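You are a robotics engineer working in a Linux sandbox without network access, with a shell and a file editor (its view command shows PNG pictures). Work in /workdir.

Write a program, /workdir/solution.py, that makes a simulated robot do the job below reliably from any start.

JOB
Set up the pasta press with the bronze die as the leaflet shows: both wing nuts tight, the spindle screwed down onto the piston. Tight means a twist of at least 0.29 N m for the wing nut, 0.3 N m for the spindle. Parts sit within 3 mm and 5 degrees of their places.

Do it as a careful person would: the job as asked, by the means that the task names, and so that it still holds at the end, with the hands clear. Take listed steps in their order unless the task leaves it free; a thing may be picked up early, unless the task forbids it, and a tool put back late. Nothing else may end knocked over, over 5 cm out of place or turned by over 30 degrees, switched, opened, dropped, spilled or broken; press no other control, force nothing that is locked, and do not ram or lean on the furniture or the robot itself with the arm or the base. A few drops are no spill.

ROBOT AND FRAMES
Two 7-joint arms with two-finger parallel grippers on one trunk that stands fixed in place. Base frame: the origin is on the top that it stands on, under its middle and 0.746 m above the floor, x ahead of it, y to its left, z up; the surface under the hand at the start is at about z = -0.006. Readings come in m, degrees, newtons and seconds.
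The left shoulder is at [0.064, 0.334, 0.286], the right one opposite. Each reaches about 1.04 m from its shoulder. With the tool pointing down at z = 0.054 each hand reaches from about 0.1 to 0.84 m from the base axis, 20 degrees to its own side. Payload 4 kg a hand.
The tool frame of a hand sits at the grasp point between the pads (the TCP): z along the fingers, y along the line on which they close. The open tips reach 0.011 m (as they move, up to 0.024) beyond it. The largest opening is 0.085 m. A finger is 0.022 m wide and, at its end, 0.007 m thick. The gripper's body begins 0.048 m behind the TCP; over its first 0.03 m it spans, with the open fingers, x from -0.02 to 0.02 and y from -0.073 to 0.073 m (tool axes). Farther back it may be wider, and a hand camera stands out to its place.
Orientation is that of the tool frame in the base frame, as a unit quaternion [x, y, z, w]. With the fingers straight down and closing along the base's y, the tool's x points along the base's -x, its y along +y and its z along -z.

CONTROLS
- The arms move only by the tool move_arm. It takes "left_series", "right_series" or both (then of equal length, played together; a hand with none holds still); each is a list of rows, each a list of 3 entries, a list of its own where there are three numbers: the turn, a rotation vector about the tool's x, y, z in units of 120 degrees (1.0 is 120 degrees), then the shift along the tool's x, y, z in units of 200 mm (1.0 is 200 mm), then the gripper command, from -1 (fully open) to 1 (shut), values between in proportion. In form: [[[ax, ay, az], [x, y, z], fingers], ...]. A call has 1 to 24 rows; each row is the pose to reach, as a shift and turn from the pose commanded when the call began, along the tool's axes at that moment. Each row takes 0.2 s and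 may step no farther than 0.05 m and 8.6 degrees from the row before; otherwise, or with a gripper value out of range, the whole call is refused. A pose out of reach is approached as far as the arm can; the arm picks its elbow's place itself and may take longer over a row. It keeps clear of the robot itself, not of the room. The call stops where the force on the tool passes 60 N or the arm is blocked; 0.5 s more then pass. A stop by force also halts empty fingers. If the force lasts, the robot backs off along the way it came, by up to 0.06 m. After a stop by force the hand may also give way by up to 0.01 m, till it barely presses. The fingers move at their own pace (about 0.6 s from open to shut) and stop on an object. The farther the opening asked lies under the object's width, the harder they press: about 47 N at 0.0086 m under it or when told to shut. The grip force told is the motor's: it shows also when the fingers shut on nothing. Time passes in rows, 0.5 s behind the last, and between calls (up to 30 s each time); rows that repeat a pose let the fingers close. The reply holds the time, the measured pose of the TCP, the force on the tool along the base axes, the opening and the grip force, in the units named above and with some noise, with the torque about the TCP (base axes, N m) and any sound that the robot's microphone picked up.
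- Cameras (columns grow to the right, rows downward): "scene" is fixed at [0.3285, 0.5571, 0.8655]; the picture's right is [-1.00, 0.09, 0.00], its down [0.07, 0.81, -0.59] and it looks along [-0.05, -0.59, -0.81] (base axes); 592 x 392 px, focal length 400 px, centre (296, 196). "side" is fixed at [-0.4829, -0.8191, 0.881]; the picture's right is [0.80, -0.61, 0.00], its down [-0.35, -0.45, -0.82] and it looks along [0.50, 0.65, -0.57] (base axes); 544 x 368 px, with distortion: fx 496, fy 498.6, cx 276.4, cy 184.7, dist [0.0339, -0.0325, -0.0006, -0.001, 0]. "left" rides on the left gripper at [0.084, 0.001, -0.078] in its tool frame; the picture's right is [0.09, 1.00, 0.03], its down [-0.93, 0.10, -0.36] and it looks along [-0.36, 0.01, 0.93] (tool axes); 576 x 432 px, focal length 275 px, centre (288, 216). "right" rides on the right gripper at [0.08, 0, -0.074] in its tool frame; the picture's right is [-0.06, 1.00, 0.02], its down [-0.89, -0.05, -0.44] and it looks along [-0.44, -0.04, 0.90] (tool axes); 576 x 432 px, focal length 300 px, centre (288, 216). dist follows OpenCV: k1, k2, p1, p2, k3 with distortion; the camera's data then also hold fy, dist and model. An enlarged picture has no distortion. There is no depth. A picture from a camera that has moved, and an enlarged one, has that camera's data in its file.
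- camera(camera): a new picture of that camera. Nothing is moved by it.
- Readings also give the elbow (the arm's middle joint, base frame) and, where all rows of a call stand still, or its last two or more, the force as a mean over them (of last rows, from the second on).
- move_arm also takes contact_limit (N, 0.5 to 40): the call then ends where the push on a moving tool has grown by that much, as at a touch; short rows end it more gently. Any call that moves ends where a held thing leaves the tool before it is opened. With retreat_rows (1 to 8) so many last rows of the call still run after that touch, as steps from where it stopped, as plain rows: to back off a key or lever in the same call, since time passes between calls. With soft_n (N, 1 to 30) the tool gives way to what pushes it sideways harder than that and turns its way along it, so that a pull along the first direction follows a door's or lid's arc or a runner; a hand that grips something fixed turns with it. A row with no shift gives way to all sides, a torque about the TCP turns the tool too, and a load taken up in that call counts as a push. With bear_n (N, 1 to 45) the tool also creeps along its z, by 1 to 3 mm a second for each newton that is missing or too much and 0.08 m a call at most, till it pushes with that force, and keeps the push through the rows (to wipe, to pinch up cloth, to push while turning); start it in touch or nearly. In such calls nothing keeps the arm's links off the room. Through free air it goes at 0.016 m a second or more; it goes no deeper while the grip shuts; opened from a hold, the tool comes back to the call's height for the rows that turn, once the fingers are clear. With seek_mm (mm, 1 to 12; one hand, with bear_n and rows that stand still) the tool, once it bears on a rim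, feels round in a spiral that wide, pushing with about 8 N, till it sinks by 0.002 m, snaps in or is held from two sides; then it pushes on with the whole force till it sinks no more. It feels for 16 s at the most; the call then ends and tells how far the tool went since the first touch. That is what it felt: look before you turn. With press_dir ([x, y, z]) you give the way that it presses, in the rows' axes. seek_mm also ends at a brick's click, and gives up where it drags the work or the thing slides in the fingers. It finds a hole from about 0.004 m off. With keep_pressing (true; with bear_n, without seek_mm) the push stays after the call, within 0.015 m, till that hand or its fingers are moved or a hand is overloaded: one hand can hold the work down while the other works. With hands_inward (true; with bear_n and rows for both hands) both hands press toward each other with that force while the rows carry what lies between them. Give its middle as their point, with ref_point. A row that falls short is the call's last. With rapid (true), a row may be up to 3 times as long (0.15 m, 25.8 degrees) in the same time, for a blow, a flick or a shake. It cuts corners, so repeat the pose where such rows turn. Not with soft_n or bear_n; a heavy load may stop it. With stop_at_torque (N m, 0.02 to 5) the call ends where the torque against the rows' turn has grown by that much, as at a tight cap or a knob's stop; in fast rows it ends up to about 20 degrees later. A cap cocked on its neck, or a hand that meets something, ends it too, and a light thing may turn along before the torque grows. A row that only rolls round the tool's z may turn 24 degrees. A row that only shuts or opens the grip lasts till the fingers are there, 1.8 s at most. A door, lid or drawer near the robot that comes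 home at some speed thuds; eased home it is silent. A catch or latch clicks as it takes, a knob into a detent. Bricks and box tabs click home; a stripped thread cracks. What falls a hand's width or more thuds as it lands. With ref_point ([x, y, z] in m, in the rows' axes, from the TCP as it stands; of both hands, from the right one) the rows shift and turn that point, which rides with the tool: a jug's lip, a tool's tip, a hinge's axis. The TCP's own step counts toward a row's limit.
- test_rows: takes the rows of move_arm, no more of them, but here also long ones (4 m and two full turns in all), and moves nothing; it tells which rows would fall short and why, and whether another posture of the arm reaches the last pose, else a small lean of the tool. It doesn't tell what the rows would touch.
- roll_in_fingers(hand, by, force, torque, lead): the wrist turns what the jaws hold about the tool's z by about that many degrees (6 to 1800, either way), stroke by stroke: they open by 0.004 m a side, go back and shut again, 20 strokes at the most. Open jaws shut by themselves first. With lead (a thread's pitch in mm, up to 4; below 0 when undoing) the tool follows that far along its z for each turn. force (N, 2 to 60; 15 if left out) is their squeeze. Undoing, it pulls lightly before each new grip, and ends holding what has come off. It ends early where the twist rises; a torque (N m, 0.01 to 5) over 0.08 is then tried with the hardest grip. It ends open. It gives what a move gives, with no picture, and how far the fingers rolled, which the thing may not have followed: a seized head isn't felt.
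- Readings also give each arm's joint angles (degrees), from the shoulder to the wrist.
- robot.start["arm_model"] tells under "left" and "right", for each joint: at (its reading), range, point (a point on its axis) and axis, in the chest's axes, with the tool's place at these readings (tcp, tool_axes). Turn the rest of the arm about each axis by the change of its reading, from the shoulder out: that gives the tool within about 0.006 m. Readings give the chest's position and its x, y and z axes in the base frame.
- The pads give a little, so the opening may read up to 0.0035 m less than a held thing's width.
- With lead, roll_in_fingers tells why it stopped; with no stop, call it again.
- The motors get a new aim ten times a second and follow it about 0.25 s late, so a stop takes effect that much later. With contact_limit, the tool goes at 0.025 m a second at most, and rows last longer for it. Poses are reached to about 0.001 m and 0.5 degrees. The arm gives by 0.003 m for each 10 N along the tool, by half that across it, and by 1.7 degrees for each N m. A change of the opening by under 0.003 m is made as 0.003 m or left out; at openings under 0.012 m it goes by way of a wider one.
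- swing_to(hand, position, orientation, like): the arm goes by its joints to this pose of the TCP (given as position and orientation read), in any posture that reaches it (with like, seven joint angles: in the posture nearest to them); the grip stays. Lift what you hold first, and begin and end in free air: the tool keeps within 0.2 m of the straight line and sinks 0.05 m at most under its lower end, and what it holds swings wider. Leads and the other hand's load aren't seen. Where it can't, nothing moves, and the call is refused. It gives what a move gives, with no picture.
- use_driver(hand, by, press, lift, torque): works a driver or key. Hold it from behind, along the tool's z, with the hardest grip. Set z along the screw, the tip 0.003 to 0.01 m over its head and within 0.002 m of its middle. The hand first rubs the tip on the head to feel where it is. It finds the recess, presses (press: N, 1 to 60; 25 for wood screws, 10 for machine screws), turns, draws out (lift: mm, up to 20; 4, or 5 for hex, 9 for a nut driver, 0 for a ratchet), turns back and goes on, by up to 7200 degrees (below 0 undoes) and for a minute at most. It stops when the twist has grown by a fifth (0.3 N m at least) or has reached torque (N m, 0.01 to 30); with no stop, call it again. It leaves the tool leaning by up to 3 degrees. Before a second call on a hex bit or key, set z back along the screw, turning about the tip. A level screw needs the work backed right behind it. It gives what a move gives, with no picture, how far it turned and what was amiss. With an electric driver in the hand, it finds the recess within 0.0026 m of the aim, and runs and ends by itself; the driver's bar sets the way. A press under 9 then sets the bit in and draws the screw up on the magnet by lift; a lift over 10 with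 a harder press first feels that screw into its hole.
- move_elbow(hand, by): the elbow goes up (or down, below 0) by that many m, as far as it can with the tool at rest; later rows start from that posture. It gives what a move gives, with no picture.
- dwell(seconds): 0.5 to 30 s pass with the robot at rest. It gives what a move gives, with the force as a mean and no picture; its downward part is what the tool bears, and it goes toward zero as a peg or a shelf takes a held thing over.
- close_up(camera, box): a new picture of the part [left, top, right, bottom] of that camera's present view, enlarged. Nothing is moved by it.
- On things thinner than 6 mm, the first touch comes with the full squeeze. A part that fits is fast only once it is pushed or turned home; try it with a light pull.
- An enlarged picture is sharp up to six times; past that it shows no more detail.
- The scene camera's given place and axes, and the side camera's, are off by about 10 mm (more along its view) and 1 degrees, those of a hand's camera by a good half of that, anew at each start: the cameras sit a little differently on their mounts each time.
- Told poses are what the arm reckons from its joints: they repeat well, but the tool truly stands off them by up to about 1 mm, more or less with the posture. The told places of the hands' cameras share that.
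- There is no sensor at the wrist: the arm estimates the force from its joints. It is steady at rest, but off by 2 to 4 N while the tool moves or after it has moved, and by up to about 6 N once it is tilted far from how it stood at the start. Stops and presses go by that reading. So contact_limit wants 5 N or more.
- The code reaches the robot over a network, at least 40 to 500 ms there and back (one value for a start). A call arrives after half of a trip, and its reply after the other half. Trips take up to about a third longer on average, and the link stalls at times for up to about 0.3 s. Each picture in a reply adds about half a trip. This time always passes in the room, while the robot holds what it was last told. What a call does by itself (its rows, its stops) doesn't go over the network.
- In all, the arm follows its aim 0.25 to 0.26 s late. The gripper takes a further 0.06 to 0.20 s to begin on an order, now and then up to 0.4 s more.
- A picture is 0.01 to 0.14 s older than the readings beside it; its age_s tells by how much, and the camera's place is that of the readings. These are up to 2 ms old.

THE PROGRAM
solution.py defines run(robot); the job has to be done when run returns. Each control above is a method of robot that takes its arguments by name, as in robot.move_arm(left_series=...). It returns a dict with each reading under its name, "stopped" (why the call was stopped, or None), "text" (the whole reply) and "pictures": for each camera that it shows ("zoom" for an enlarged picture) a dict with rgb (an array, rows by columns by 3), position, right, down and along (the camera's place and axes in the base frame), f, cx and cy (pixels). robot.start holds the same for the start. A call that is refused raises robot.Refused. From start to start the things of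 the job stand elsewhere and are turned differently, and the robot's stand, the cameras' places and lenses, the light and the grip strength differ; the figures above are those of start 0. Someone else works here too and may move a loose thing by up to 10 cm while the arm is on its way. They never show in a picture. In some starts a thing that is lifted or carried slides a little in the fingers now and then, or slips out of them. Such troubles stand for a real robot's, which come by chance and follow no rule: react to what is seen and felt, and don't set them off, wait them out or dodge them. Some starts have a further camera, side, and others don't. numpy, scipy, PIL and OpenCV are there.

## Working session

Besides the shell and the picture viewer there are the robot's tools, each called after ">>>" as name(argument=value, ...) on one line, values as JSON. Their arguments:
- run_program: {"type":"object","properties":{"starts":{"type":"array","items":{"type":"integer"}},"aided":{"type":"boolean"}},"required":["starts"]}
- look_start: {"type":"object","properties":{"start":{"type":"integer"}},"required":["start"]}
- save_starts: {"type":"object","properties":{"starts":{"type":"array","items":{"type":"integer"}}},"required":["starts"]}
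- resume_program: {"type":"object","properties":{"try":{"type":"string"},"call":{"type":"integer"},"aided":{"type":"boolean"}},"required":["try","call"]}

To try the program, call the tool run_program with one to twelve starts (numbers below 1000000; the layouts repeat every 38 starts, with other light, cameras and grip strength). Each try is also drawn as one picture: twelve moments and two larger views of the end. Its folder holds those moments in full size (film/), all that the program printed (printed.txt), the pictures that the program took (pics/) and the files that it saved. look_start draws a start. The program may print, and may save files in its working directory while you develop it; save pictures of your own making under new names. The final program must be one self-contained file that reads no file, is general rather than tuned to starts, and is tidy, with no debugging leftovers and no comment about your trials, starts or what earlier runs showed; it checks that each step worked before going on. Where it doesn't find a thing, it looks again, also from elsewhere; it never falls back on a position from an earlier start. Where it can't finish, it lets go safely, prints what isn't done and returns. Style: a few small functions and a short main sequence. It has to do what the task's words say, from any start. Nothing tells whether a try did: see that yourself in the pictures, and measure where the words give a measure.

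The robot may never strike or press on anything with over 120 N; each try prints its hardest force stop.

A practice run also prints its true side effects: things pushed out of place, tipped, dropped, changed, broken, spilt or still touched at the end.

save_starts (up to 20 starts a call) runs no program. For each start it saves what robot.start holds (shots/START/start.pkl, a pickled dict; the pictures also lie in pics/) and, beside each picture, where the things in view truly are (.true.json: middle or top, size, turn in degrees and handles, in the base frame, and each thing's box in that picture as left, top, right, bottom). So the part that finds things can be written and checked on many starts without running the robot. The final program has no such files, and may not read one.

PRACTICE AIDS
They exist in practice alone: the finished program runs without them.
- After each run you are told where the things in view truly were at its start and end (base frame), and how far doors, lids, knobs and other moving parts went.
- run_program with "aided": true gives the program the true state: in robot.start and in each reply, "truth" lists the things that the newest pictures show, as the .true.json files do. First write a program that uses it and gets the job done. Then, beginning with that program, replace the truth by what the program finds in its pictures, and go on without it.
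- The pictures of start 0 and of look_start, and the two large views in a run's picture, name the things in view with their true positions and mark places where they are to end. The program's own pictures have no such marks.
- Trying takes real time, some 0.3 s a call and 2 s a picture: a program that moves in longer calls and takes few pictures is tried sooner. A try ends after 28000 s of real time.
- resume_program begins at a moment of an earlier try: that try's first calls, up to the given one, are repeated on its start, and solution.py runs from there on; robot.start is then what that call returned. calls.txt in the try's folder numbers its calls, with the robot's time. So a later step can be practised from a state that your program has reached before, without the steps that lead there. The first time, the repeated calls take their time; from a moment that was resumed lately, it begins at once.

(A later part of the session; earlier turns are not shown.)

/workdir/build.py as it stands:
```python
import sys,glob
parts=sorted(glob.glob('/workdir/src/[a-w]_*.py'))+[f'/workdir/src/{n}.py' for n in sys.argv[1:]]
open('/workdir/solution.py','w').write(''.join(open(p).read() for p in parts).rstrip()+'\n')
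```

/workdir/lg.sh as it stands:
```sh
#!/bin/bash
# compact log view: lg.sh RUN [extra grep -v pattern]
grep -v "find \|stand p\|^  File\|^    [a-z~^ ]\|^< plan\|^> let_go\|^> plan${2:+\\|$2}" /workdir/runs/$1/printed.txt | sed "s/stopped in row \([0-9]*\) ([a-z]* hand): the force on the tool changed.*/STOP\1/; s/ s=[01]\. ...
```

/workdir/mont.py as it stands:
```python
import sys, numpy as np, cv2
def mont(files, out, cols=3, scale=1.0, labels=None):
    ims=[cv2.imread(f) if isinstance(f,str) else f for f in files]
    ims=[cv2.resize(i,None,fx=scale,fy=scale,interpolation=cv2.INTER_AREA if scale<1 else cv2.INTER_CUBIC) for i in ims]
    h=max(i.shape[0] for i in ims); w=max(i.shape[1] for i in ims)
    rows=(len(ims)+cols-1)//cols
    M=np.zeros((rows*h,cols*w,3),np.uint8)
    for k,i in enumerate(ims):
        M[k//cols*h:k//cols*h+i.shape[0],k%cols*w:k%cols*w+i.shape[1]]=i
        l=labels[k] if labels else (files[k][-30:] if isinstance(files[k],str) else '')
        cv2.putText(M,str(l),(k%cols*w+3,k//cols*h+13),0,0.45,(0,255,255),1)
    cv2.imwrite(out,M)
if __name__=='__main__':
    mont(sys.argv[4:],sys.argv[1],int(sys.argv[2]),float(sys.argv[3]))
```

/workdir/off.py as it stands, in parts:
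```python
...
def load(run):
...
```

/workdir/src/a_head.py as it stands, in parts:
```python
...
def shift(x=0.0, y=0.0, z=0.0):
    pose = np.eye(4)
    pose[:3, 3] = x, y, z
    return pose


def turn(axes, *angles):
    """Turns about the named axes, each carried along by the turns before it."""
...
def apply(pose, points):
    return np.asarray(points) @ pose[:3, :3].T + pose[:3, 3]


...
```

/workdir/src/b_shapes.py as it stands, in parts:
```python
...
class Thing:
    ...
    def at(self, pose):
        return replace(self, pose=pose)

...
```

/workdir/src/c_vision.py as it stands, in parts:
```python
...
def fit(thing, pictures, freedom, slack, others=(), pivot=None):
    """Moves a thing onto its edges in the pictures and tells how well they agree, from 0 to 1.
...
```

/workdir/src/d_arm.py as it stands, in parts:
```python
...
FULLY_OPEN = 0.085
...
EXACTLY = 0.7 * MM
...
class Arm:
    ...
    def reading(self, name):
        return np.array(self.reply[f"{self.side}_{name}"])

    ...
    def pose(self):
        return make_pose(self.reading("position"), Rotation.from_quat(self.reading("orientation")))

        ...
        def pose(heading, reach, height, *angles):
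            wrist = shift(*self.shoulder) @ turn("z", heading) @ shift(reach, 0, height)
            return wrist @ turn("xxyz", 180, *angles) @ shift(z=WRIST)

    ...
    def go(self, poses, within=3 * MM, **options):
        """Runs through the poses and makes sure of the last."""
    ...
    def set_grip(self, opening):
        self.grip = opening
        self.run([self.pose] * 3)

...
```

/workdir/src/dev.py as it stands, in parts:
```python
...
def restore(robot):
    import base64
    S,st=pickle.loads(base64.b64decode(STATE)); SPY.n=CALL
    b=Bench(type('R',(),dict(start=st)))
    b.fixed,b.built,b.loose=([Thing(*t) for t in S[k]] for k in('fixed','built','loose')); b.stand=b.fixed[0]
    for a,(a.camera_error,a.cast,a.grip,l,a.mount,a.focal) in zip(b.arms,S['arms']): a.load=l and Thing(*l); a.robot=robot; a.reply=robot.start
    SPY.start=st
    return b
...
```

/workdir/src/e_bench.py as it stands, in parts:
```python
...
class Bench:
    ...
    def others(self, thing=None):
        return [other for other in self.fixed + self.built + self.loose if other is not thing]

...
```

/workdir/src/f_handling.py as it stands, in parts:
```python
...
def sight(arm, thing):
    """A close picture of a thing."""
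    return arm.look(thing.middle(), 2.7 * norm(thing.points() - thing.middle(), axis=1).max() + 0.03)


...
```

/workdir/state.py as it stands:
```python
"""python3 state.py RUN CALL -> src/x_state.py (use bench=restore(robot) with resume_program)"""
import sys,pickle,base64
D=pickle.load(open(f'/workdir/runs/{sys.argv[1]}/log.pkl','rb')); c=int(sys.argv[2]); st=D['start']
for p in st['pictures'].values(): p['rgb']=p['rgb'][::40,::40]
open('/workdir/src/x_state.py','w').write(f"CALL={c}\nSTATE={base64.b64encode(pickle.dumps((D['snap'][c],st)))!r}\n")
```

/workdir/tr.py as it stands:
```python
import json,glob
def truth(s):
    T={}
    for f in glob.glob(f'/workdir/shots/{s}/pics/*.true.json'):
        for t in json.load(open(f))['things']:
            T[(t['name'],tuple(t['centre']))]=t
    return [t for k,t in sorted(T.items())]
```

```bash
cd /workdir && ./lg.sh 020_start2 | head -90 | sed "s/{'bear_n': 5}/b/; s/{'stop_at_torque': 2}/BACK/"
```

```text
> pick c189 t0 r73  wing nut[429.5 -287.5 24.3 y148.5 t0.0] grasp right w41 [-0.0 -0.0 33.6 y-90.0 t180.0]
   fit#0 wing nut p[0] q=0.70 [429.6 -287.7 24.6 y148.4 t0.0] moved [ 0.1 -0.2  0.3]
   fit#1 wing nut p[1] q=0.69 [429.6 -287.7 25.1 y148.6 t0.0] moved [0.  0.1 0.4]
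   c194 t319 r cl [429.4 -287.1 59.0 y58.4 t180.0] F[1.2, -0.1, 1.1] T[0.15, 0.2, -0.05] w53.2 g0.1  
   fit#2 wing nut p[2] q=0.61 [429.6 -287.4 64.6 y148.6 t0.5] moved [-0.   0.2  0.2]
> bring c197 t322 r85   [294.2 71.5 144.0 y-116.6 t0.0] 0.0000
   fit#3 wing nut p[3] q=0.63 [294.8 71.2 170.5 y-116.6 t0.4] moved [ 0.2 -0.1  0.2]
   fit#4 wing nut p[4] q=0.68 [293.6 70.9 148.8 y-116.4 t0.4] moved [-0.1  0.1 -0. ]
   c204 t333 r cl [293.8 71.3 176.8 y153.3 t179.7] F[0.6, -1.6, 1.3] T[0.2, 0.19, -0.13] w42.0 g61.9 STOP8
< bring -0.0012
> screw c204 t333 r100  [294.2 71.5 144.0 y-116.6 t0.0] 0.0013
   c205 t335 r b [294.0 71.6 176.7 y108.0 t179.7] F[0.1, -1.8, 5.8] T[0.09, 0.23, -0.04] w42.0 g61.6  
   c206 t337 r b [294.3 71.5 176.1 y62.9 t179.7] F[1.7, -3.1, 4.8] T[-0.08, 0.19, 0.07] w42.0 g61.7  
   c207 t339 r b [294.6 71.3 176.0 y18.3 t179.7] F[0.7, -2.1, 3.1] T[0.01, 0.05, 0.0] w42.0 g61.9  
   c208 t341 r b [294.6 71.1 176.1 y-26.9 t179.7] F[1.3, -3.0, 6.0] T[0.14, 0.21, 0.09] w42.0 g61.7  
   c211 t348 r BACK [292.6 72.7 174.5 y153.1 t179.8] F[1.4, -0.7, -0.4] T[0.16, 0.29, 0.01] w48.7 g0.0  
   c213 t352 r b [293.5 73.2 174.4 y108.1 t179.8] F[-2.0, -5.5, 5.7] T[0.14, 0.15, -0.08] w42.0 g61.9  
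   c214 t354 r b [295.3 72.8 174.4 y63.2 t179.9] F[-1.5, -4.8, 4.2] T[0.0, -0.06, -0.03] w42.0 g61.0  
   c215 t356 r b [296.1 71.9 173.9 y18.2 t179.9] F[0.4, -4.4, 3.9] T[0.09, 0.2, -0.03] w42.0 g61.9  
   c216 t357 r b [296.3 70.0 174.1 y-26.9 t179.9] F[-0.7, -2.7, 5.2] T[-0.18, 0.08, -0.01] w42.0 g61.6  
   c218 t365 r BACK [291.1 74.2 171.5 y153.3 t179.7] F[1.0, -0.5, 0.0] T[0.08, 0.2, 0.04] w49.6 g0.0  
   c220 t368 r b [292.9 75.4 171.6 y108.3 t179.5] F[-1.9, -4.7, 6.1] T[-0.07, 0.16, -0.03] w42.0 g61.4  
   c221 t370 r b [296.4 75.0 171.5 y63.3 t179.5] F[-1.2, -5.4, 5.7] T[0.05, 0.38, -0.08] w42.0 g60.2  
   c222 t372 r b [298.5 72.5 171.4 y18.5 t179.5] F[-0.4, -2.8, 5.1] T[-0.25, 0.26, 0.11] w42.0 g61.1  
   c223 t374 r b [297.8 69.3 171.1 y-26.8 t179.4] F[0.3, -2.8, 3.1] T[-0.25, 0.32, -0.02] w42.0 g60.8  
   c225 t381 r BACK [291.0 75.0 169.5 y153.4 t179.5] F[0.2, 0.0, -1.1] T[0.0, 0.05, 0.0] w49.3 g0.0  
   c227 t384 r b [292.6 76.0 169.8 y108.3 t179.5] F[-2.0, -4.7, 5.8] T[0.02, 0.17, 0.06] w42.0 g61.4  
   c228 t386 r b [296.4 75.6 169.4 y62.9 t179.5] F[0.0, -4.6, 4.4] T[-0.21, 0.31, 0.05] w42.0 g61.7  
   c229 t388 r b [299.0 72.6 169.5 y18.1 t179.5] F[-0.9, -5.3, 6.1] T[-0.17, 0.08, 0.26] w42.0 g61.0  
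   c230 t390 r b [298.6 68.7 169.2 y-26.6 t179.4] F[-1.0, -5.6, 6.4] T[-0.14, 0.34, 0.07] w42.0 g61.6  
   c232 t397 r BACK [289.6 76.9 167.5 y153.2 t179.5] F[0.9, -0.1, 0.0] T[-0.06, 0.26, -0.01] w49.3 g0.1  
   c234 t400 r b [292.4 77.3 167.3 y108.4 t179.2] F[-1.3, -7.4, 3.2] T[0.14, 0.32, -0.05] w42.0 g61.7  
   c235 t402 r b [297.1 77.0 167.3 y63.3 t179.3] F[-1.5, -7.1, 5.6] T[-0.01, 0.33, 0.11] w42.0 g62.2  
   c236 t404 r b [300.2 73.1 167.1 y18.2 t179.2] F[-2.8, -5.4, 3.7] T[-0.44, 0.05, 0.11] w42.0 g61.7  
   c237 t406 r b [299.8 68.1 166.9 y-26.5 t179.3] F[0.1, -5.6, 4.0] T[-0.14, 0.26, -0.01] w42.0 g62.1  
   c240 t413 r BACK [289.3 77.9 164.8 y153.2 t179.7] F[0.7, -0.3, -0.2] T[-0.07, 0.3, 0.03] w49.3 g0.2  
   c242 t417 r b [292.0 78.0 164.7 y108.2 t179.2] F[-3.1, -10.0, 4.8] T[0.14, 0.17, 0.06] w42.0 g61.3  
   c243 t419 r b [297.6 77.4 164.5 y63.2 t179.2] F[-3.5, -8.8, 4.9] T[-0.12, 0.12, 0.13] w42.0 g60.7  
   c244 t420 r b [301.0 73.3 164.2 y18.5 t179.3] F[-1.3, -8.1, 4.4] T[0.06, 0.17, 0.17] w42.0 g61.6  
   c245 t422 r b [300.5 67.6 164.4 y-26.8 t179.2] F[-1.1, -8.2, 6.1] T[-0.19, 0.29, 0.18] w42.0 g61.1  
   c247 t430 r BACK [287.9 80.4 162.6 y153.3 t179.6] F[1.5, -1.0, -0.7] T[0.26, 0.34, -0.01] w49.3 g0.1  
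   c249 t433 r b [295.5 81.7 156.6 y108.0 t179.5] F[0.5, -0.8, 3.7] T[0.13, 0.08, 0.1] w30.5 g0.8  
   c250 t435 r b [304.0 79.9 156.5 y62.8 t179.6] F[1.6, 2.6, 4.8] T[0.11, -0.19, 0.01] w30.5 g0.1  
   c251 t437 r b [307.5 70.8 158.3 y18.2 t179.4] F[4.3, 3.6, 5.7] T[0.02, 0.31, 0.07] w30.5 g0.9  
   c252 t439 r b [304.3 59.8 158.4 y-27.1 t179.6] F[5.6, 1.1, 6.7] T[-0.21, 0.46, 0.19] w30.5 g0.9  
   c254 t446 r BACK [281.8 76.6 155.5 y153.3 t179.5] F[0.4, 1.0, 3.0] T[0.15, 0.41, 0.07] w49.3 g0.1  
   c256 t449 r b [289.5 83.4 156.1 y108.1 t178.9] F[-0.4, -2.3, 3.3] T[0.2, 0.2, 0.11] w30.5 g0.8  
   c257 t451 r b [299.6 86.4 156.3 y63.3 t178.8] F[-0.8, 0.6, 5.9] T[0.25, -0.17, 0.07] w30.5 g0.8  
   c258 t453 r b [310.7 78.4 156.9 y17.9 t178.6] F[2.5, 2.6, 5.6] T[0.08, -0.01, 0.11] w30.8 g1.2  
   c259 t456 r b [312.1 63.7 157.2 y-27.2 t178.6] F[5.7, 2.8, 5.0] T[-0.15, 0.12, 0.0] w28.8 g2.3  
   c261 t463 r BACK [271.5 73.8 154.1 y153.2 t177.9] F[2.7, 0.5, 0.1] T[0.09, 0.28, -0.02] w49.3 g0.4  
   c263 t467 r b [278.6 89.6 143.0 y108.1 t177.8] F[0.7, -0.6, 1.3] T[0.1, 0.21, 0.07] w30.5 g0.1  
   c264 t469 r b [294.1 102.4 138.9 y63.4 t177.2] F[-2.6, 9.1, 3.6] T[0.2, -0.04, 0.17] w30.0 g0.0  
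   c265 t470 r b [319.3 98.5 134.1 y18.2 t176.5] F[4.2, 20.2, 0.4] T[0.02, 0.15, 0.02] w30.0 g0.0  
   c266 t472 r b [337.2 63.6 129.2 y-26.9 t176.9] F[12.9, 5.9, 0.9] T[-0.12, 0.47, 0.12] w29.7 g0.1  
   c268 t480 r BACK [234.6 71.1 126.4 y153.4 t176.6] F[0.2, 0.6, 0.6] T[0.07, -0.05, -0.03] w49.3 g0.0  
   c270 t484 r b [251.7 113.8 114.1 y107.7 t176.6] F[1.1, -0.9, 0.8] T[0.21, 0.21, 0.09] w30.5 g0.1  
   c271 t485 r b [294.0 132.6 103.5 y62.8 t176.5] F[-0.7, -0.1, -0.1] T[0.12, -0.06, 0.02] w30.5 g0.2  
   c272 t487 r b [337.8 115.0 92.3 y18.0 t176.4] F[-0.3, 0.4, 0.2] T[-0.06, -0.06, -0.03] w30.5 g0.0  
   c273 t489 r b [359.4 73.0 83.1 y-27.0 t176.4] F[7.0, 1.6, -0.5] T[0.04, 0.51, 0.25] w30.0 g0.1  
   c275 t496 r BACK [222.5 65.4 81.0 y153.3 t177.3] F[1.9, 0.7, 0.1] T[-0.02, 0.33, -0.01] w49.3 g0.0  
   c277 t500 r b [239.6 118.5 68.5 y108.0 t177.3] F[0.8, -1.0, -0.6] T[0.25, 0.02, 0.11] w30.5 g0.0  
   c278 t502 r b [288.3 143.8 55.9 y62.9 t177.3] F[0.9, -0.5, -0.2] T[0.06, 0.12, 0.02] w30.5 g0.1  
   c279 t504 r b [341.3 127.5 49.4 y17.8 t177.7] F[-0.3, 0.5, 0.6] T[0.0, 0.0, -0.01] w30.5 g0.0  
   c280 t506 r b [367.4 78.7 40.8 y-27.3 t177.5] F[1.7, 2.2, 1.4] T[-0.19, 0.26, -0.16] w30.5 g0.1  
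   c282 t513 r BACK [216.9 65.0 40.3 y153.9 t178.5] F[-4.9, 3.2, -1.2] T[-0.36, -0.35, 0.16] w49.3 g0.0  
   c284 t516 r b [237.3 119.3 32.5 y108.0 t177.7] F[-2.4, -4.1, 0.9] T[0.49, -0.14, -0.41] w30.5 g0.0  
   c285 t518 r b [289.1 145.9 25.3 y63.3 t177.7] F[0.2, -1.3, 0.6] T[0.23, 0.02, -0.04] w30.5 g0.1  
   c286 t520 r b [342.4 128.9 15.0 y18.1 t177.7] F[-0.6, 1.0, 2.0] T[0.17, -0.04, -0.02] w30.5 g0.0  
   c287 t522 r b [369.0 79.4 13.6 y-27.0 t177.9] F[-0.5, 3.0, 4.3] T[0.02, 0.24, -0.02] w30.8 g0.0  
   c289 t530 r BACK [213.1 60.6 12.7 y153.8 t178.1] F[0.3, 1.2, 3.0] T[-0.07, -0.04, -0.07] w49.6 g0.4  
   c291 t533 r b [231.0 118.4 13.6 y108.2 t177.9] F[0.9, -3.9, 4.7] T[0.33, 0.06, 0.0] w30.8 g0.0  
   c292 t535 r b [281.7 149.7 13.6 y63.3 t178.0] F[-0.8, -2.6, 4.4] T[0.2, 0.06, 0.08] w30.8 g0.4  
   c293 t537 r b [340.7 136.5 13.6 y18.1 t177.9] F[-1.9, -1.2, 3.5] T[0.0, 0.03, -0.04] w30.8 g0.0  
   c294 t539 r b [372.9 85.6 13.3 y-27.0 t177.7] F[-1.1, 0.7, 5.9] T[-0.03, 0.31, 0.01] w30.8 g0.0  
   c296 t546 r BACK [214.0 55.5 12.5 y153.7 t177.9] F[1.2, 0.1, 3.1] T[0.33, 0.28, 0.0] w49.6 g0.9  
   c298 t550 r b [227.9 113.8 13.7 y108.2 t177.5] F[2.1, -5.1, 4.7] T[0.33, 0.23, 0.01] w30.0 g0.1  
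   c299 t552 r b [276.6 149.6 13.6 y63.2 t177.6] F[-1.8, -2.1, 5.0] T[0.2, -0.01, 0.03] w30.0 g0.4  
   c300 t554 r b [336.4 140.5 13.6 y18.1 t177.0] F[-1.9, -0.4, 5.7] T[0.02, 0.18, -0.02] w30.0 g0.0  
   c301 t556 r b [373.3 91.9 13.3 y-26.7 t177.0] F[-1.1, 2.1, 5.6] T[0.1, 0.39, 0.1] w30.0 g0.1  
   c303 t563 r BACK [214.5 50.0 12.8 y153.4 t177.9] F[0.6, 1.5, 2.9] T[0.01, 0.09, 0.16] w48.7 g1.0  
   c305 t567 r b [224.5 108.6 13.3 y108.3 t177.2] F[0.7, -5.9, 6.8] T[0.29, 0.13, 0.09] w30.5 g0.2  
   c306 t569 r b [269.0 148.3 13.2 y63.4 t177.2] F[-3.4, -4.7, 6.7] T[0.2, -0.04, 0.11] w30.5 g0.8  
   c307 t570 r b [330.9 146.0 13.3 y18.0 t177.1] F[-4.1, -2.0, 6.1] T[0.17, -0.2, 0.09] w30.5 g0.0  
   c308 t572 r b [373.7 99.0 13.4 y-26.9 t176.9] F[-1.3, 2.6, 5.0] T[0.03, 0.07, -0.07] w30.5 g0.2  
   c310 t580 r BACK [213.1 42.5 12.9 y153.5 t177.4] F[0.6, 2.6, 3.5] T[0.2, 0.22, 0.04] w49.3 g1.6  
   c312 t584 r b [217.7 102.6 13.5 y108.4 t176.7] F[0.4, -6.1, 7.7] T[0.2, 0.07, 0.15] w30.8 g0.1  
   c313 t586 r b [260.6 148.6 13.6 y63.3 t176.8] F[-1.9, -4.4, 6.7] T[0.26, 0.15, 0.09] w30.8 g0.0  
   c314 t588 r b [325.2 151.4 13.5 y18.2 t176.8] F[-3.8, 0.3, 5.1] T[-0.04, -0.04, 0.01] w30.8 g0.0  
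   c315 t589 r b [373.2 107.1 13.2 y-26.9 t176.5] F[-1.8, 1.1, 4.4] T[0.05, 0.08, 0.17] w30.8 g0.4  
```

```bash
cd /workdir && python3 state.py 020_start2 204 && cat > src/x_exp.py <<'EOF'
def roll(arm,angle,step,pitch=0,**o):
    n=int(np.ceil(abs(angle)/step)); f=float(1-2*arm.grip/FULLY_OPEN)
    arm.reply=arm.robot.move_arm(**{arm.side+'_series':[[[0,0,a/120],[0,0,pitch*a/360/.2],f] for a in np.linspace(0,angle,n+1)[1:]]},**o)
    return arm.reply['stopped']
def run(robot):
    bench=restore(robot); arm=bench.arms[1]; w=arm.opening; home=arm.pose; hold=arm.load.pose
    for stroke in range(16):
        if stroke<2: st=roll(arm,180,12,bear_n=5,stop_at_torque=.4)
        elif z>145.3: st=roll(arm,180,15,.0015,stop_at_torque=.4)
        else:
            for k in range(18):
                roll(arm,10,5,.0015,stop_at_torque=2)
                st=abs(arm.reading('torque')[2])>1.0
                if st: break
        nut=arm.load.at(arm.pose@hold)
        arm.set_grip(w+.007)
        if st: break
        roll(arm,-180,23)
        nut.pose=nut.pose@turn('z',180)
        fit(nut,[sight(arm,nut)],[.0003,.0003,.003,0,0,5],.002,bench.others())
        z=apply(inv(bench.stand.frame),nut.pose[:3,3])[2]; print('Z',round(z,2))
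        arm.go([shift(z=(nut.pose@inv(hold))[2,3]-home[2,3])@home],EXACTLY)
        arm.set_grip(w-.012)
EOF
python3 build.py x_state x_exp dev
```

```text
(no output)
```

>>> resume_program(try="020_start2", call=204)

```text
start 2: the program ran to its end; ended at 588 s after 173 calls; force stops 0; side effects: the hand isn't clear of press yoke; picture: runs/021_start2/film.png
truly, at the start (base frame, m): bronze die middle [0.264, 0.282, -0.002], turned -136.0 degrees; loaded barrel middle [0.061, 0.205, 0.029], turned -78.0 degrees; piston middle [0.387, 0.115, 0.009], turned -56.0 degrees; yoke middle [0.319, -0.349, 0.006], turned -121.0 degrees; wing nut middle [0.43, -0.288, 0.036], turned 149.0 degrees; wing nut middle [0.431, -0.353, 0.036], turned 48.0 degrees; spindle middle [0.291, -0.145, 0.002], turned -90.0 degrees; leaflet middle [0.564, 0.093, 0.119], turned -82.0 degrees; parts block middle [0.434, -0.263, 0.012], turned -83.0 degrees; steel ribbon die middle [0.359, 0.246, -0.002], turned -126.0 degrees
truly, at the end (base frame, m): loaded barrel middle [0.298, 0.015, 0.085], turned 18.0 degrees; piston middle [0.298, 0.015, 0.117], turned -83.0 degrees; yoke middle [0.297, 0.016, 0.141], turned -86.0 degrees; wing nut middle [0.294, 0.071, 0.144], turned 109.0 degrees; wing nut middle [0.431, -0.353, 0.036], turned 48.0 degrees; spindle middle [0.291, -0.145, 0.002], turned -90.0 degrees; steel ribbon die middle [0.359, 0.246, -0.002], turned -126.0 degrees; leaflet middle [0.564, 0.093, 0.119], turned -82.0 degrees; parts block middle [0.434, -0.263, 0.012], turned -83.0 degrees
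```

```bash
cd /workdir && ./lg.sh 021_start2 | head -90 | sed "s/'stop_at_torque'/sat/"
```

```text
   c205 t339 r {'bear_n': 5, sat: 0.4} [294.6 70.9 176.0 y-26.8 t180.0] F[1.6, -2.2, 7.5] T[-0.25, 0.13, -0.14] w42.0 g61.9  
   fit#0 wing nut p[0] q=0.62 [294.1 71.4 141.3 y-116.5 t0.2] moved [-0.2  0.5 -0.8]
Z 150.79
   c211 t353 r {'bear_n': 5, sat: 0.4} [293.9 71.3 174.6 y-26.5 t179.8] F[0.8, -0.5, 5.0] T[-0.17, 0.21, 0.05] w42.0 g62.1  
   fit#1 wing nut p[1] q=0.67 [293.7 71.6 141.5 y-116.0 t0.2] moved [0.  0.4 0.9]
Z 151.01
   c218 t365 r {sat: 0.4} [294.2 71.0 174.6 y-27.1 t179.8] F[0.8, -5.8, -0.3] T[0.27, 0.01, -0.08] w42.0 g62.0  
   fit#2 wing nut p[2] q=0.60 [293.8 71.6 140.5 y-117.4 t0.4] moved [-0.1  0.5 -0.2]
Z 149.96
   c224 t377 r {sat: 0.4} [294.6 71.0 173.4 y-27.1 t179.9] F[3.6, -2.3, -1.1] T[-0.01, 0.22, 0.02] w42.0 g61.9  
   fit#3 wing nut p[3] q=0.62 [294.1 71.5 139.7 y-117.8 t0.3] moved [-0.2  0.5  0.2]
Z 149.17
   c231 t388 r {sat: 0.4} [294.4 70.9 173.0 y-27.0 t179.8] F[3.0, -3.4, -1.0] T[-0.09, 0.14, 0.05] w42.0 g61.5  
   fit#4 wing nut p[4] q=0.63 [293.9 71.4 138.8 y-118.3 t0.4] moved [-0.2  0.5 -0.3]
Z 148.22
   c238 t401 r {sat: 0.4} [294.5 70.9 172.7 y-27.2 t179.9] F[1.4, -4.1, 1.4] T[0.06, 0.11, 0.05] w42.0 g62.2  
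   fit#5 wing nut p[5] q=0.63 [294.1 71.3 138.5 y-118.9 t0.2] moved [-0.2  0.5 -0.3]
Z 147.95
   c245 t413 r {sat: 0.4} [294.4 70.9 172.3 y-27.0 t179.8] F[1.9, -3.1, 1.9] T[-0.17, 0.19, 0.04] w42.0 g61.9  
   fit#6 wing nut p[6] q=0.63 [294.1 71.4 138.1 y-119.7 t0.1] moved [-0.1  0.7 -0.3]
Z 147.57
   c251 t424 r {sat: 0.4} [295.1 70.5 171.8 y-26.7 t179.8] F[3.0, -0.7, 1.7] T[-0.14, 0.09, 0.11] w42.0 g61.6  
   fit#7 wing nut p[7] q=0.59 [294.6 71.0 136.7 y-119.4 t0.2] moved [-0.3  0.6 -1.2]
Z 146.2
   c257 t435 r {sat: 0.4} [295.5 70.5 169.7 y-27.1 t179.7] F[4.6, -3.0, -0.4] T[0.04, 0.08, 0.01] w42.0 g61.3  
   fit#8 wing nut p[8] q=0.59 [294.9 71.0 135.3 y-119.9 t0.3] moved [-0.4  0.5 -0.5]
Z 144.78
   c263 t446 r {sat: 2} [294.4 71.0 169.4 y143.5 t179.7] F[-0.1, 0.1, 0.3] T[-0.08, 0.14, 0.05] w42.0 g61.9  
   c264 t447 r {sat: 2} [294.3 71.0 169.4 y133.5 t179.7] F[0.4, -1.2, 0.0] T[0.31, -0.01, -0.02] w42.0 g61.6  
   c265 t448 r {sat: 2} [294.3 70.9 169.4 y123.3 t179.6] F[1.1, -0.4, 0.6] T[0.17, 0.19, -0.1] w42.0 g61.3  
   c266 t449 r {sat: 2} [294.2 70.9 169.3 y113.5 t179.6] F[1.4, -0.2, 0.1] T[0.11, 0.41, -0.05] w42.0 g61.5  
   c267 t450 r {sat: 2} [294.2 70.9 169.3 y103.4 t179.6] F[0.4, -1.4, 0.3] T[0.25, 0.15, 0.05] w42.0 g61.6  
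   c268 t451 r {sat: 2} [294.1 70.9 169.3 y93.5 t179.7] F[1.0, 0.2, 1.0] T[0.25, 0.07, -0.08] w42.0 g61.8  
   c269 t452 r {sat: 2} [294.1 70.8 169.2 y83.3 t179.6] F[0.3, 0.3, -0.3] T[0.17, 0.08, 0.01] w42.0 g61.3  
   c270 t453 r {sat: 2} [294.0 70.9 169.2 y73.6 t179.7] F[1.1, -1.2, 0.4] T[0.21, 0.15, 0.07] w42.0 g61.6  
   c271 t454 r {sat: 2} [293.8 70.7 168.9 y63.3 t179.7] F[1.2, -0.4, -0.5] T[0.11, 0.25, 0.04] w42.0 g61.4  
   c272 t455 r {sat: 2} [293.8 70.7 168.9 y53.5 t179.7] F[0.7, -0.2, 1.3] T[0.1, 0.16, -0.1] w42.0 g61.1  
   c273 t457 r {sat: 2} [293.8 70.8 168.9 y43.3 t179.8] F[0.6, 0.9, 0.5] T[-0.08, -0.03, 0.02] w42.0 g61.4  
   c274 t458 r {sat: 2} [293.7 70.8 168.8 y33.4 t179.7] F[0.5, 1.0, 0.0] T[-0.02, 0.13, 0.05] w42.0 g61.3  
   c275 t459 r {sat: 2} [293.7 70.8 168.8 y23.5 t179.7] F[0.9, 1.3, 0.5] T[-0.04, 0.02, 0.17] w42.0 g61.2  
   c276 t460 r {sat: 2} [293.7 70.9 168.8 y13.4 t179.8] F[-0.1, 1.6, -1.2] T[-0.04, -0.09, 0.14] w42.0 g61.6  
   c277 t461 r {sat: 2} [293.8 71.0 168.7 y3.6 t180.0] F[0.6, 0.7, -0.1] T[-0.09, 0.0, 0.0] w42.0 g61.2  
   c278 t463 r {sat: 2} [293.8 71.0 168.7 y-6.8 t179.8] F[0.0, 1.7, -2.4] T[-0.18, -0.05, 0.09] w42.0 g61.4  
   c279 t464 r {sat: 2} [293.8 71.1 168.7 y-16.6 t179.8] F[1.1, 0.5, -4.1] T[0.07, 0.18, -0.03] w42.0 g61.6  
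   c280 t465 r {sat: 2} [293.9 71.1 168.6 y-26.3 t179.7] F[1.4, -0.5, -3.5] T[0.21, 0.28, 0.22] w42.0 g60.8  
   fit#9 wing nut p[9] q=0.67 [293.6 71.6 136.6 y-120.2 t0.5] moved [0.1 0.5 1.9]
Z 146.08
   c286 t477 r {sat: 0.4} [294.8 70.8 170.1 y-27.2 t179.8] F[1.8, -2.5, 0.8] T[-0.26, 0.16, 0.04] w42.3 g61.5  
   fit#10 wing nut p[10] q=0.65 [294.2 71.0 135.1 y-121.0 t0.1] moved [-0.3  0.5 -1.1]
Z 144.54
   c293 t487 r {sat: 2} [293.5 71.6 169.4 y143.5 t179.6] F[0.6, 0.8, 1.1] T[0.14, -0.01, -0.04] w42.3 g61.9  
   c294 t488 r {sat: 2} [293.6 71.7 169.4 y133.3 t179.6] F[2.7, 2.3, 0.5] T[0.12, 0.06, 0.12] w42.3 g61.4  
   c295 t489 r {sat: 2} [293.7 71.8 169.3 y123.6 t179.7] F[2.7, 1.9, 0.0] T[0.39, 0.05, 0.09] w42.3 g62.1  
   c296 t490 r {sat: 2} [293.8 71.9 169.3 y113.4 t179.7] F[2.4, 1.3, 0.4] T[0.41, -0.07, 0.04] w42.3 g61.9  
   c297 t492 r {sat: 2} [293.8 71.8 169.4 y103.5 t179.7] F[2.0, 1.9, 1.0] T[0.35, -0.04, 0.11] w42.3 g61.9  
   c298 t493 r {sat: 2} [294.0 71.8 169.3 y93.6 t179.6] F[2.1, 2.0, -0.3] T[0.38, 0.0, 0.06] w42.3 g62.3  
   c299 t494 r {sat: 2} [294.1 71.8 169.3 y83.5 t179.7] F[2.9, 0.6, 1.0] T[0.51, -0.01, 0.1] w42.3 g61.4  
   c300 t495 r {sat: 2} [294.3 71.8 169.3 y73.5 t179.6] F[3.8, 3.0, 0.7] T[-0.08, 0.07, 0.05] w42.3 g61.8  
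   c301 t496 r {sat: 2} [294.3 71.8 169.3 y63.3 t179.5] F[2.8, 4.0, 0.5] T[-0.23, 0.0, -0.06] w42.3 g62.0  
   c302 t497 r {sat: 2} [294.4 71.8 169.3 y53.4 t179.6] F[2.8, 2.9, 0.8] T[-0.01, -0.11, 0.02] w42.3 g62.0  
   c303 t498 r {sat: 2} [294.5 71.7 169.3 y43.4 t179.5] F[4.0, 2.6, 0.6] T[-0.32, -0.1, 0.15] w42.3 g62.3  
   c304 t499 r {sat: 2} [294.6 71.6 169.2 y33.4 t179.6] F[4.2, 1.0, 0.4] T[-0.03, 0.01, 0.12] w42.3 g61.5  
   c305 t500 r {sat: 2} [294.7 71.5 169.2 y23.4 t179.6] F[3.7, 2.1, -0.2] T[-0.07, -0.14, 0.1] w42.3 g61.8  
   c306 t501 r {sat: 2} [294.8 71.4 169.2 y13.3 t179.5] F[4.1, 3.1, 0.1] T[-0.16, -0.09, 0.09] w42.3 g61.9  
   c307 t502 r {sat: 2} [294.8 71.2 169.0 y3.1 t179.6] F[4.3, 1.9, 0.2] T[-0.1, 0.13, 0.14] w42.3 g61.7  
   c308 t504 r {sat: 2} [294.9 71.1 169.0 y-6.7 t179.5] F[5.0, 4.0, -0.1] T[-0.47, 0.13, 0.07] w42.3 g61.8  
   c309 t505 r {sat: 2} [294.9 71.0 169.0 y-16.6 t179.7] F[4.7, 2.8, -0.1] T[-0.32, 0.31, 0.06] w42.3 g61.9  
   c310 t506 r {sat: 2} [294.8 70.8 168.9 y-26.6 t179.5] F[5.2, 2.5, 0.2] T[-0.19, 0.41, -0.02] w42.3 g61.3  
   fit#11 wing nut p[11] q=0.60 [294.2 71.1 134.0 y-120.9 t0.3] moved [-0.3  0.6 -1. ]
Z 143.5
   c317 t516 r {sat: 2} [293.9 71.2 168.5 y143.7 t179.8] F[0.5, -0.7, 2.3] T[0.2, 0.21, 0.08] w42.3 g62.0  
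   c318 t517 r {sat: 2} [293.9 71.3 168.5 y133.7 t179.8] F[0.9, 0.0, 3.6] T[-0.02, 0.06, 0.01] w42.3 g61.6  
   c319 t518 r {sat: 2} [294.0 71.3 168.5 y123.7 t179.8] F[0.6, -1.5, 1.2] T[0.37, 0.03, -0.04] w42.3 g62.0  
   c320 t519 r {sat: 2} [294.0 71.3 168.4 y113.7 t179.8] F[0.6, -0.3, -0.3] T[0.17, 0.17, -0.04] w42.3 g61.6  
   c321 t520 r {sat: 2} [294.0 71.3 168.4 y103.6 t179.7] F[1.5, 0.0, 0.6] T[0.21, 0.18, 0.09] w42.3 g61.8  
   c322 t521 r {sat: 2} [294.0 71.3 168.4 y93.2 t179.7] F[1.2, -0.4, -0.2] T[0.16, 0.27, 0.04] w42.3 g61.6  
   c323 t522 r {sat: 2} [294.0 71.3 168.3 y83.7 t179.7] F[0.1, -1.5, 0.3] T[0.2, 0.13, 0.07] w42.3 g61.6  
   c324 t523 r {sat: 2} [294.1 71.4 168.3 y73.6 t179.7] F[1.7, -0.6, -0.1] T[0.15, 0.2, 0.09] w42.3 g61.5  
   c325 t524 r {sat: 2} [294.1 71.4 168.3 y63.6 t179.7] F[1.7, -0.1, 0.3] T[0.12, 0.26, 0.08] w42.3 g61.7  
   c326 t526 r {sat: 2} [294.1 71.4 168.2 y53.7 t179.8] F[1.1, 0.1, -0.5] T[0.1, 0.18, 0.02] w42.3 g61.6  
   c327 t526 r {sat: 2} [294.2 71.3 168.2 y43.5 t179.8] F[0.1, 0.0, -0.7] T[0.02, 0.08, -0.03] w42.3 g61.5  
   c328 t528 r {sat: 2} [294.2 71.3 168.2 y33.7 t179.8] F[1.2, -0.6, -0.3] T[0.14, 0.21, 0.07] w42.3 g62.0  
   c329 t529 r {sat: 2} [294.2 71.3 168.1 y23.4 t179.8] F[1.0, -0.6, -0.6] T[0.04, 0.03, 0.04] w42.3 g61.7  
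   c330 t530 r {sat: 2} [294.3 71.3 168.1 y13.6 t179.7] F[1.5, 0.9, 0.4] T[-0.12, 0.09, 0.04] w42.3 g61.7  
   c331 t531 r {sat: 2} [294.3 71.3 168.1 y3.6 t179.7] F[2.6, 0.0, 0.5] T[-0.05, 0.43, 0.11] w42.3 g61.7  
   c332 t532 r {sat: 2} [294.3 71.3 168.0 y-6.3 t179.7] F[1.6, 0.9, 0.2] T[-0.08, 0.25, -0.01] w42.3 g61.3  
   c333 t533 r {sat: 2} [294.3 71.3 168.0 y-16.6 t179.5] F[1.9, -1.1, 0.7] T[0.11, 0.43, -0.01] w42.3 g61.3  
   c334 t534 r {sat: 2} [294.3 71.3 168.0 y-26.6 t179.5] F[0.8, 0.1, 0.3] T[-0.01, 0.15, -0.05] w42.3 g61.4  
   fit#12 wing nut p[12] q=0.67 [293.8 71.3 134.4 y-121.1 t0.3] moved [-0.1  0.4  0.4]
Z 143.93
```

```bash
cd /workdir && ./lg.sh 021_start2 | tail -n 16 | sed "s/'stop_at_torque'/sat/"; ls runs/021_start2/film; python3 off.py 021_start2 0 7 9 12
```

```text
Z 143.45
   c363 t572 r {sat: 2} [294.2 71.1 168.1 y143.3 t179.5] F[1.6, -0.8, -0.3] T[0.09, 0.13, 0.09] w42.3 g61.7  
   c364 t573 r {sat: 2} [294.2 71.1 168.1 y133.5 t179.5] F[1.1, -0.7, 0.5] T[0.12, 0.04, 0.06] w42.3 g62.0  
   c365 t574 r {sat: 2} [294.2 71.0 168.1 y123.2 t179.7] F[0.4, -0.7, 0.1] T[0.11, 0.08, 0.1] w42.3 g62.0  
   c366 t575 r {sat: 2} [294.2 71.0 168.0 y113.4 t179.6] F[0.9, -0.5, -0.5] T[0.04, 0.3, 0.09] w42.3 g61.8  
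   c367 t576 r {sat: 2} [294.1 71.0 168.0 y103.5 t179.7] F[1.3, -0.9, 0.6] T[0.34, 0.2, 0.23] w42.3 g62.0  
   c368 t578 r {sat: 2} [294.1 71.0 168.0 y93.3 t179.6] F[0.9, -0.9, 0.0] T[0.16, 0.28, 0.22] w42.3 g62.2  
   c369 t579 r {sat: 2} [294.1 71.0 168.0 y83.7 t179.7] F[1.0, -0.7, 0.8] T[0.1, 0.28, 0.25] w42.3 g61.7  
   c370 t580 r {sat: 2} [294.1 71.0 167.9 y73.3 t179.7] F[-0.4, -0.8, 0.2] T[0.24, -0.15, 0.05] w42.3 g61.6  
   c371 t581 r {sat: 2} [294.0 71.0 167.9 y63.3 t179.7] F[-0.1, 0.3, 0.9] T[0.04, -0.2, 0.24] w42.3 g61.7  
   c372 t582 r {sat: 2} [294.0 71.1 167.8 y53.3 t179.7] F[0.6, -0.7, 0.4] T[0.1, -0.02, 0.11] w42.3 g61.6  
   c373 t583 r {sat: 2} [294.0 71.1 167.8 y43.3 t179.7] F[-0.3, -0.5, 0.1] T[-0.07, -0.13, 0.11] w42.3 g61.8  
   c374 t584 r {sat: 2} [294.0 71.1 167.8 y33.2 t179.7] F[0.6, -0.5, 0.6] T[0.08, -0.09, 0.18] w42.3 g61.4  
   c375 t585 r {sat: 2} [294.0 71.1 167.7 y23.4 t179.8] F[0.5, 1.1, 1.2] T[-0.11, -0.03, 0.21] w42.3 g61.6  
   c376 t586 r {sat: 2} [293.3 70.8 167.4 y15.3 t179.7] F[2.0, -0.9, 0.5] T[0.03, 0.27, 1.22] w42.0 g61.3  
END c377 t588 r354
00_308s.png
01_328s.png
02_346s.png
03_365s.png
04_385s.png
05_406s.png
06_452s.png
07_477s.png
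08_504s.png
09_531s.png
10_559s.png
11_588s.png
```

View /workdir/v/a.png

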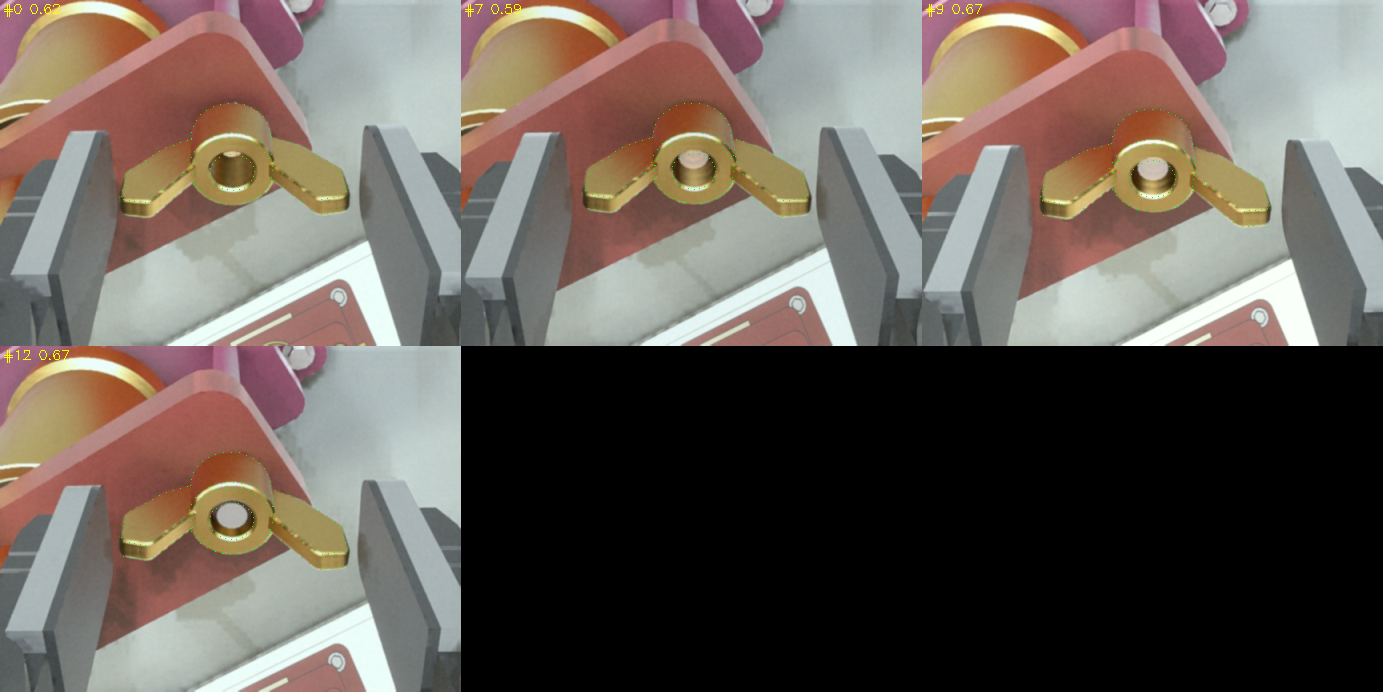

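```bash
cd /workdir && python3 - <<'EOF'
s=open('src/x_exp.py').read()
s=s[:s.index('def run')]+'''def run(robot):
    bench=restore(robot); arm=bench.arms[1]; w=arm.opening
    for step in (4,2,1,1,1):
        roll(arm,24*step,step,.00125,stop_at_torque=.35); print(arm.reply['text'][:100])
        arm.robot.dwell(seconds=.5)
    for k in range(25):
        roll(arm,2,1,stop_at_torque=5)
    print(arm.reply['text'])
'''
open('src/x_exp.py','w').write(s)
EOF
python3 build.py x_state x_exp dev
```

```text
(no output)
```

>>> resume_program(try="021_start2", call=368)

```text
start 2: the program ran to its end; ended at 620 s after 35 calls; force stops 0; side effects: the hand isn't clear of press yoke; picture: runs/022_start2/film.png
truly, at the start (base frame, m): bronze die middle [0.264, 0.282, -0.002], turned -136.0 degrees; loaded barrel middle [0.061, 0.205, 0.029], turned -78.0 degrees; piston middle [0.387, 0.115, 0.009], turned -56.0 degrees; yoke middle [0.319, -0.349, 0.006], turned -121.0 degrees; wing nut middle [0.43, -0.288, 0.036], turned 149.0 degrees; wing nut middle [0.431, -0.353, 0.036], turned 48.0 degrees; spindle middle [0.291, -0.145, 0.002], turned -90.0 degrees; leaflet middle [0.564, 0.093, 0.119], turned -82.0 degrees; parts block middle [0.434, -0.263, 0.012], turned -83.0 degrees; steel ribbon die middle [0.359, 0.246, -0.002], turned -126.0 degrees
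truly, at the end (base frame, m): loaded barrel middle [0.298, 0.015, 0.085], turned 18.0 degrees; piston middle [0.298, 0.015, 0.117], turned -83.0 degrees; yoke middle [0.297, 0.016, 0.141], turned -86.0 degrees; wing nut middle [0.294, 0.071, 0.144], turned 128.0 degrees; wing nut middle [0.431, -0.353, 0.036], turned 48.0 degrees; spindle middle [0.291, -0.145, 0.002], turned -90.0 degrees; steel ribbon die middle [0.359, 0.246, -0.002], turned -126.0 degrees; leaflet middle [0.564, 0.093, 0.119], turned -82.0 degrees; parts block middle [0.434, -0.263, 0.012], turned -83.0 degrees
```

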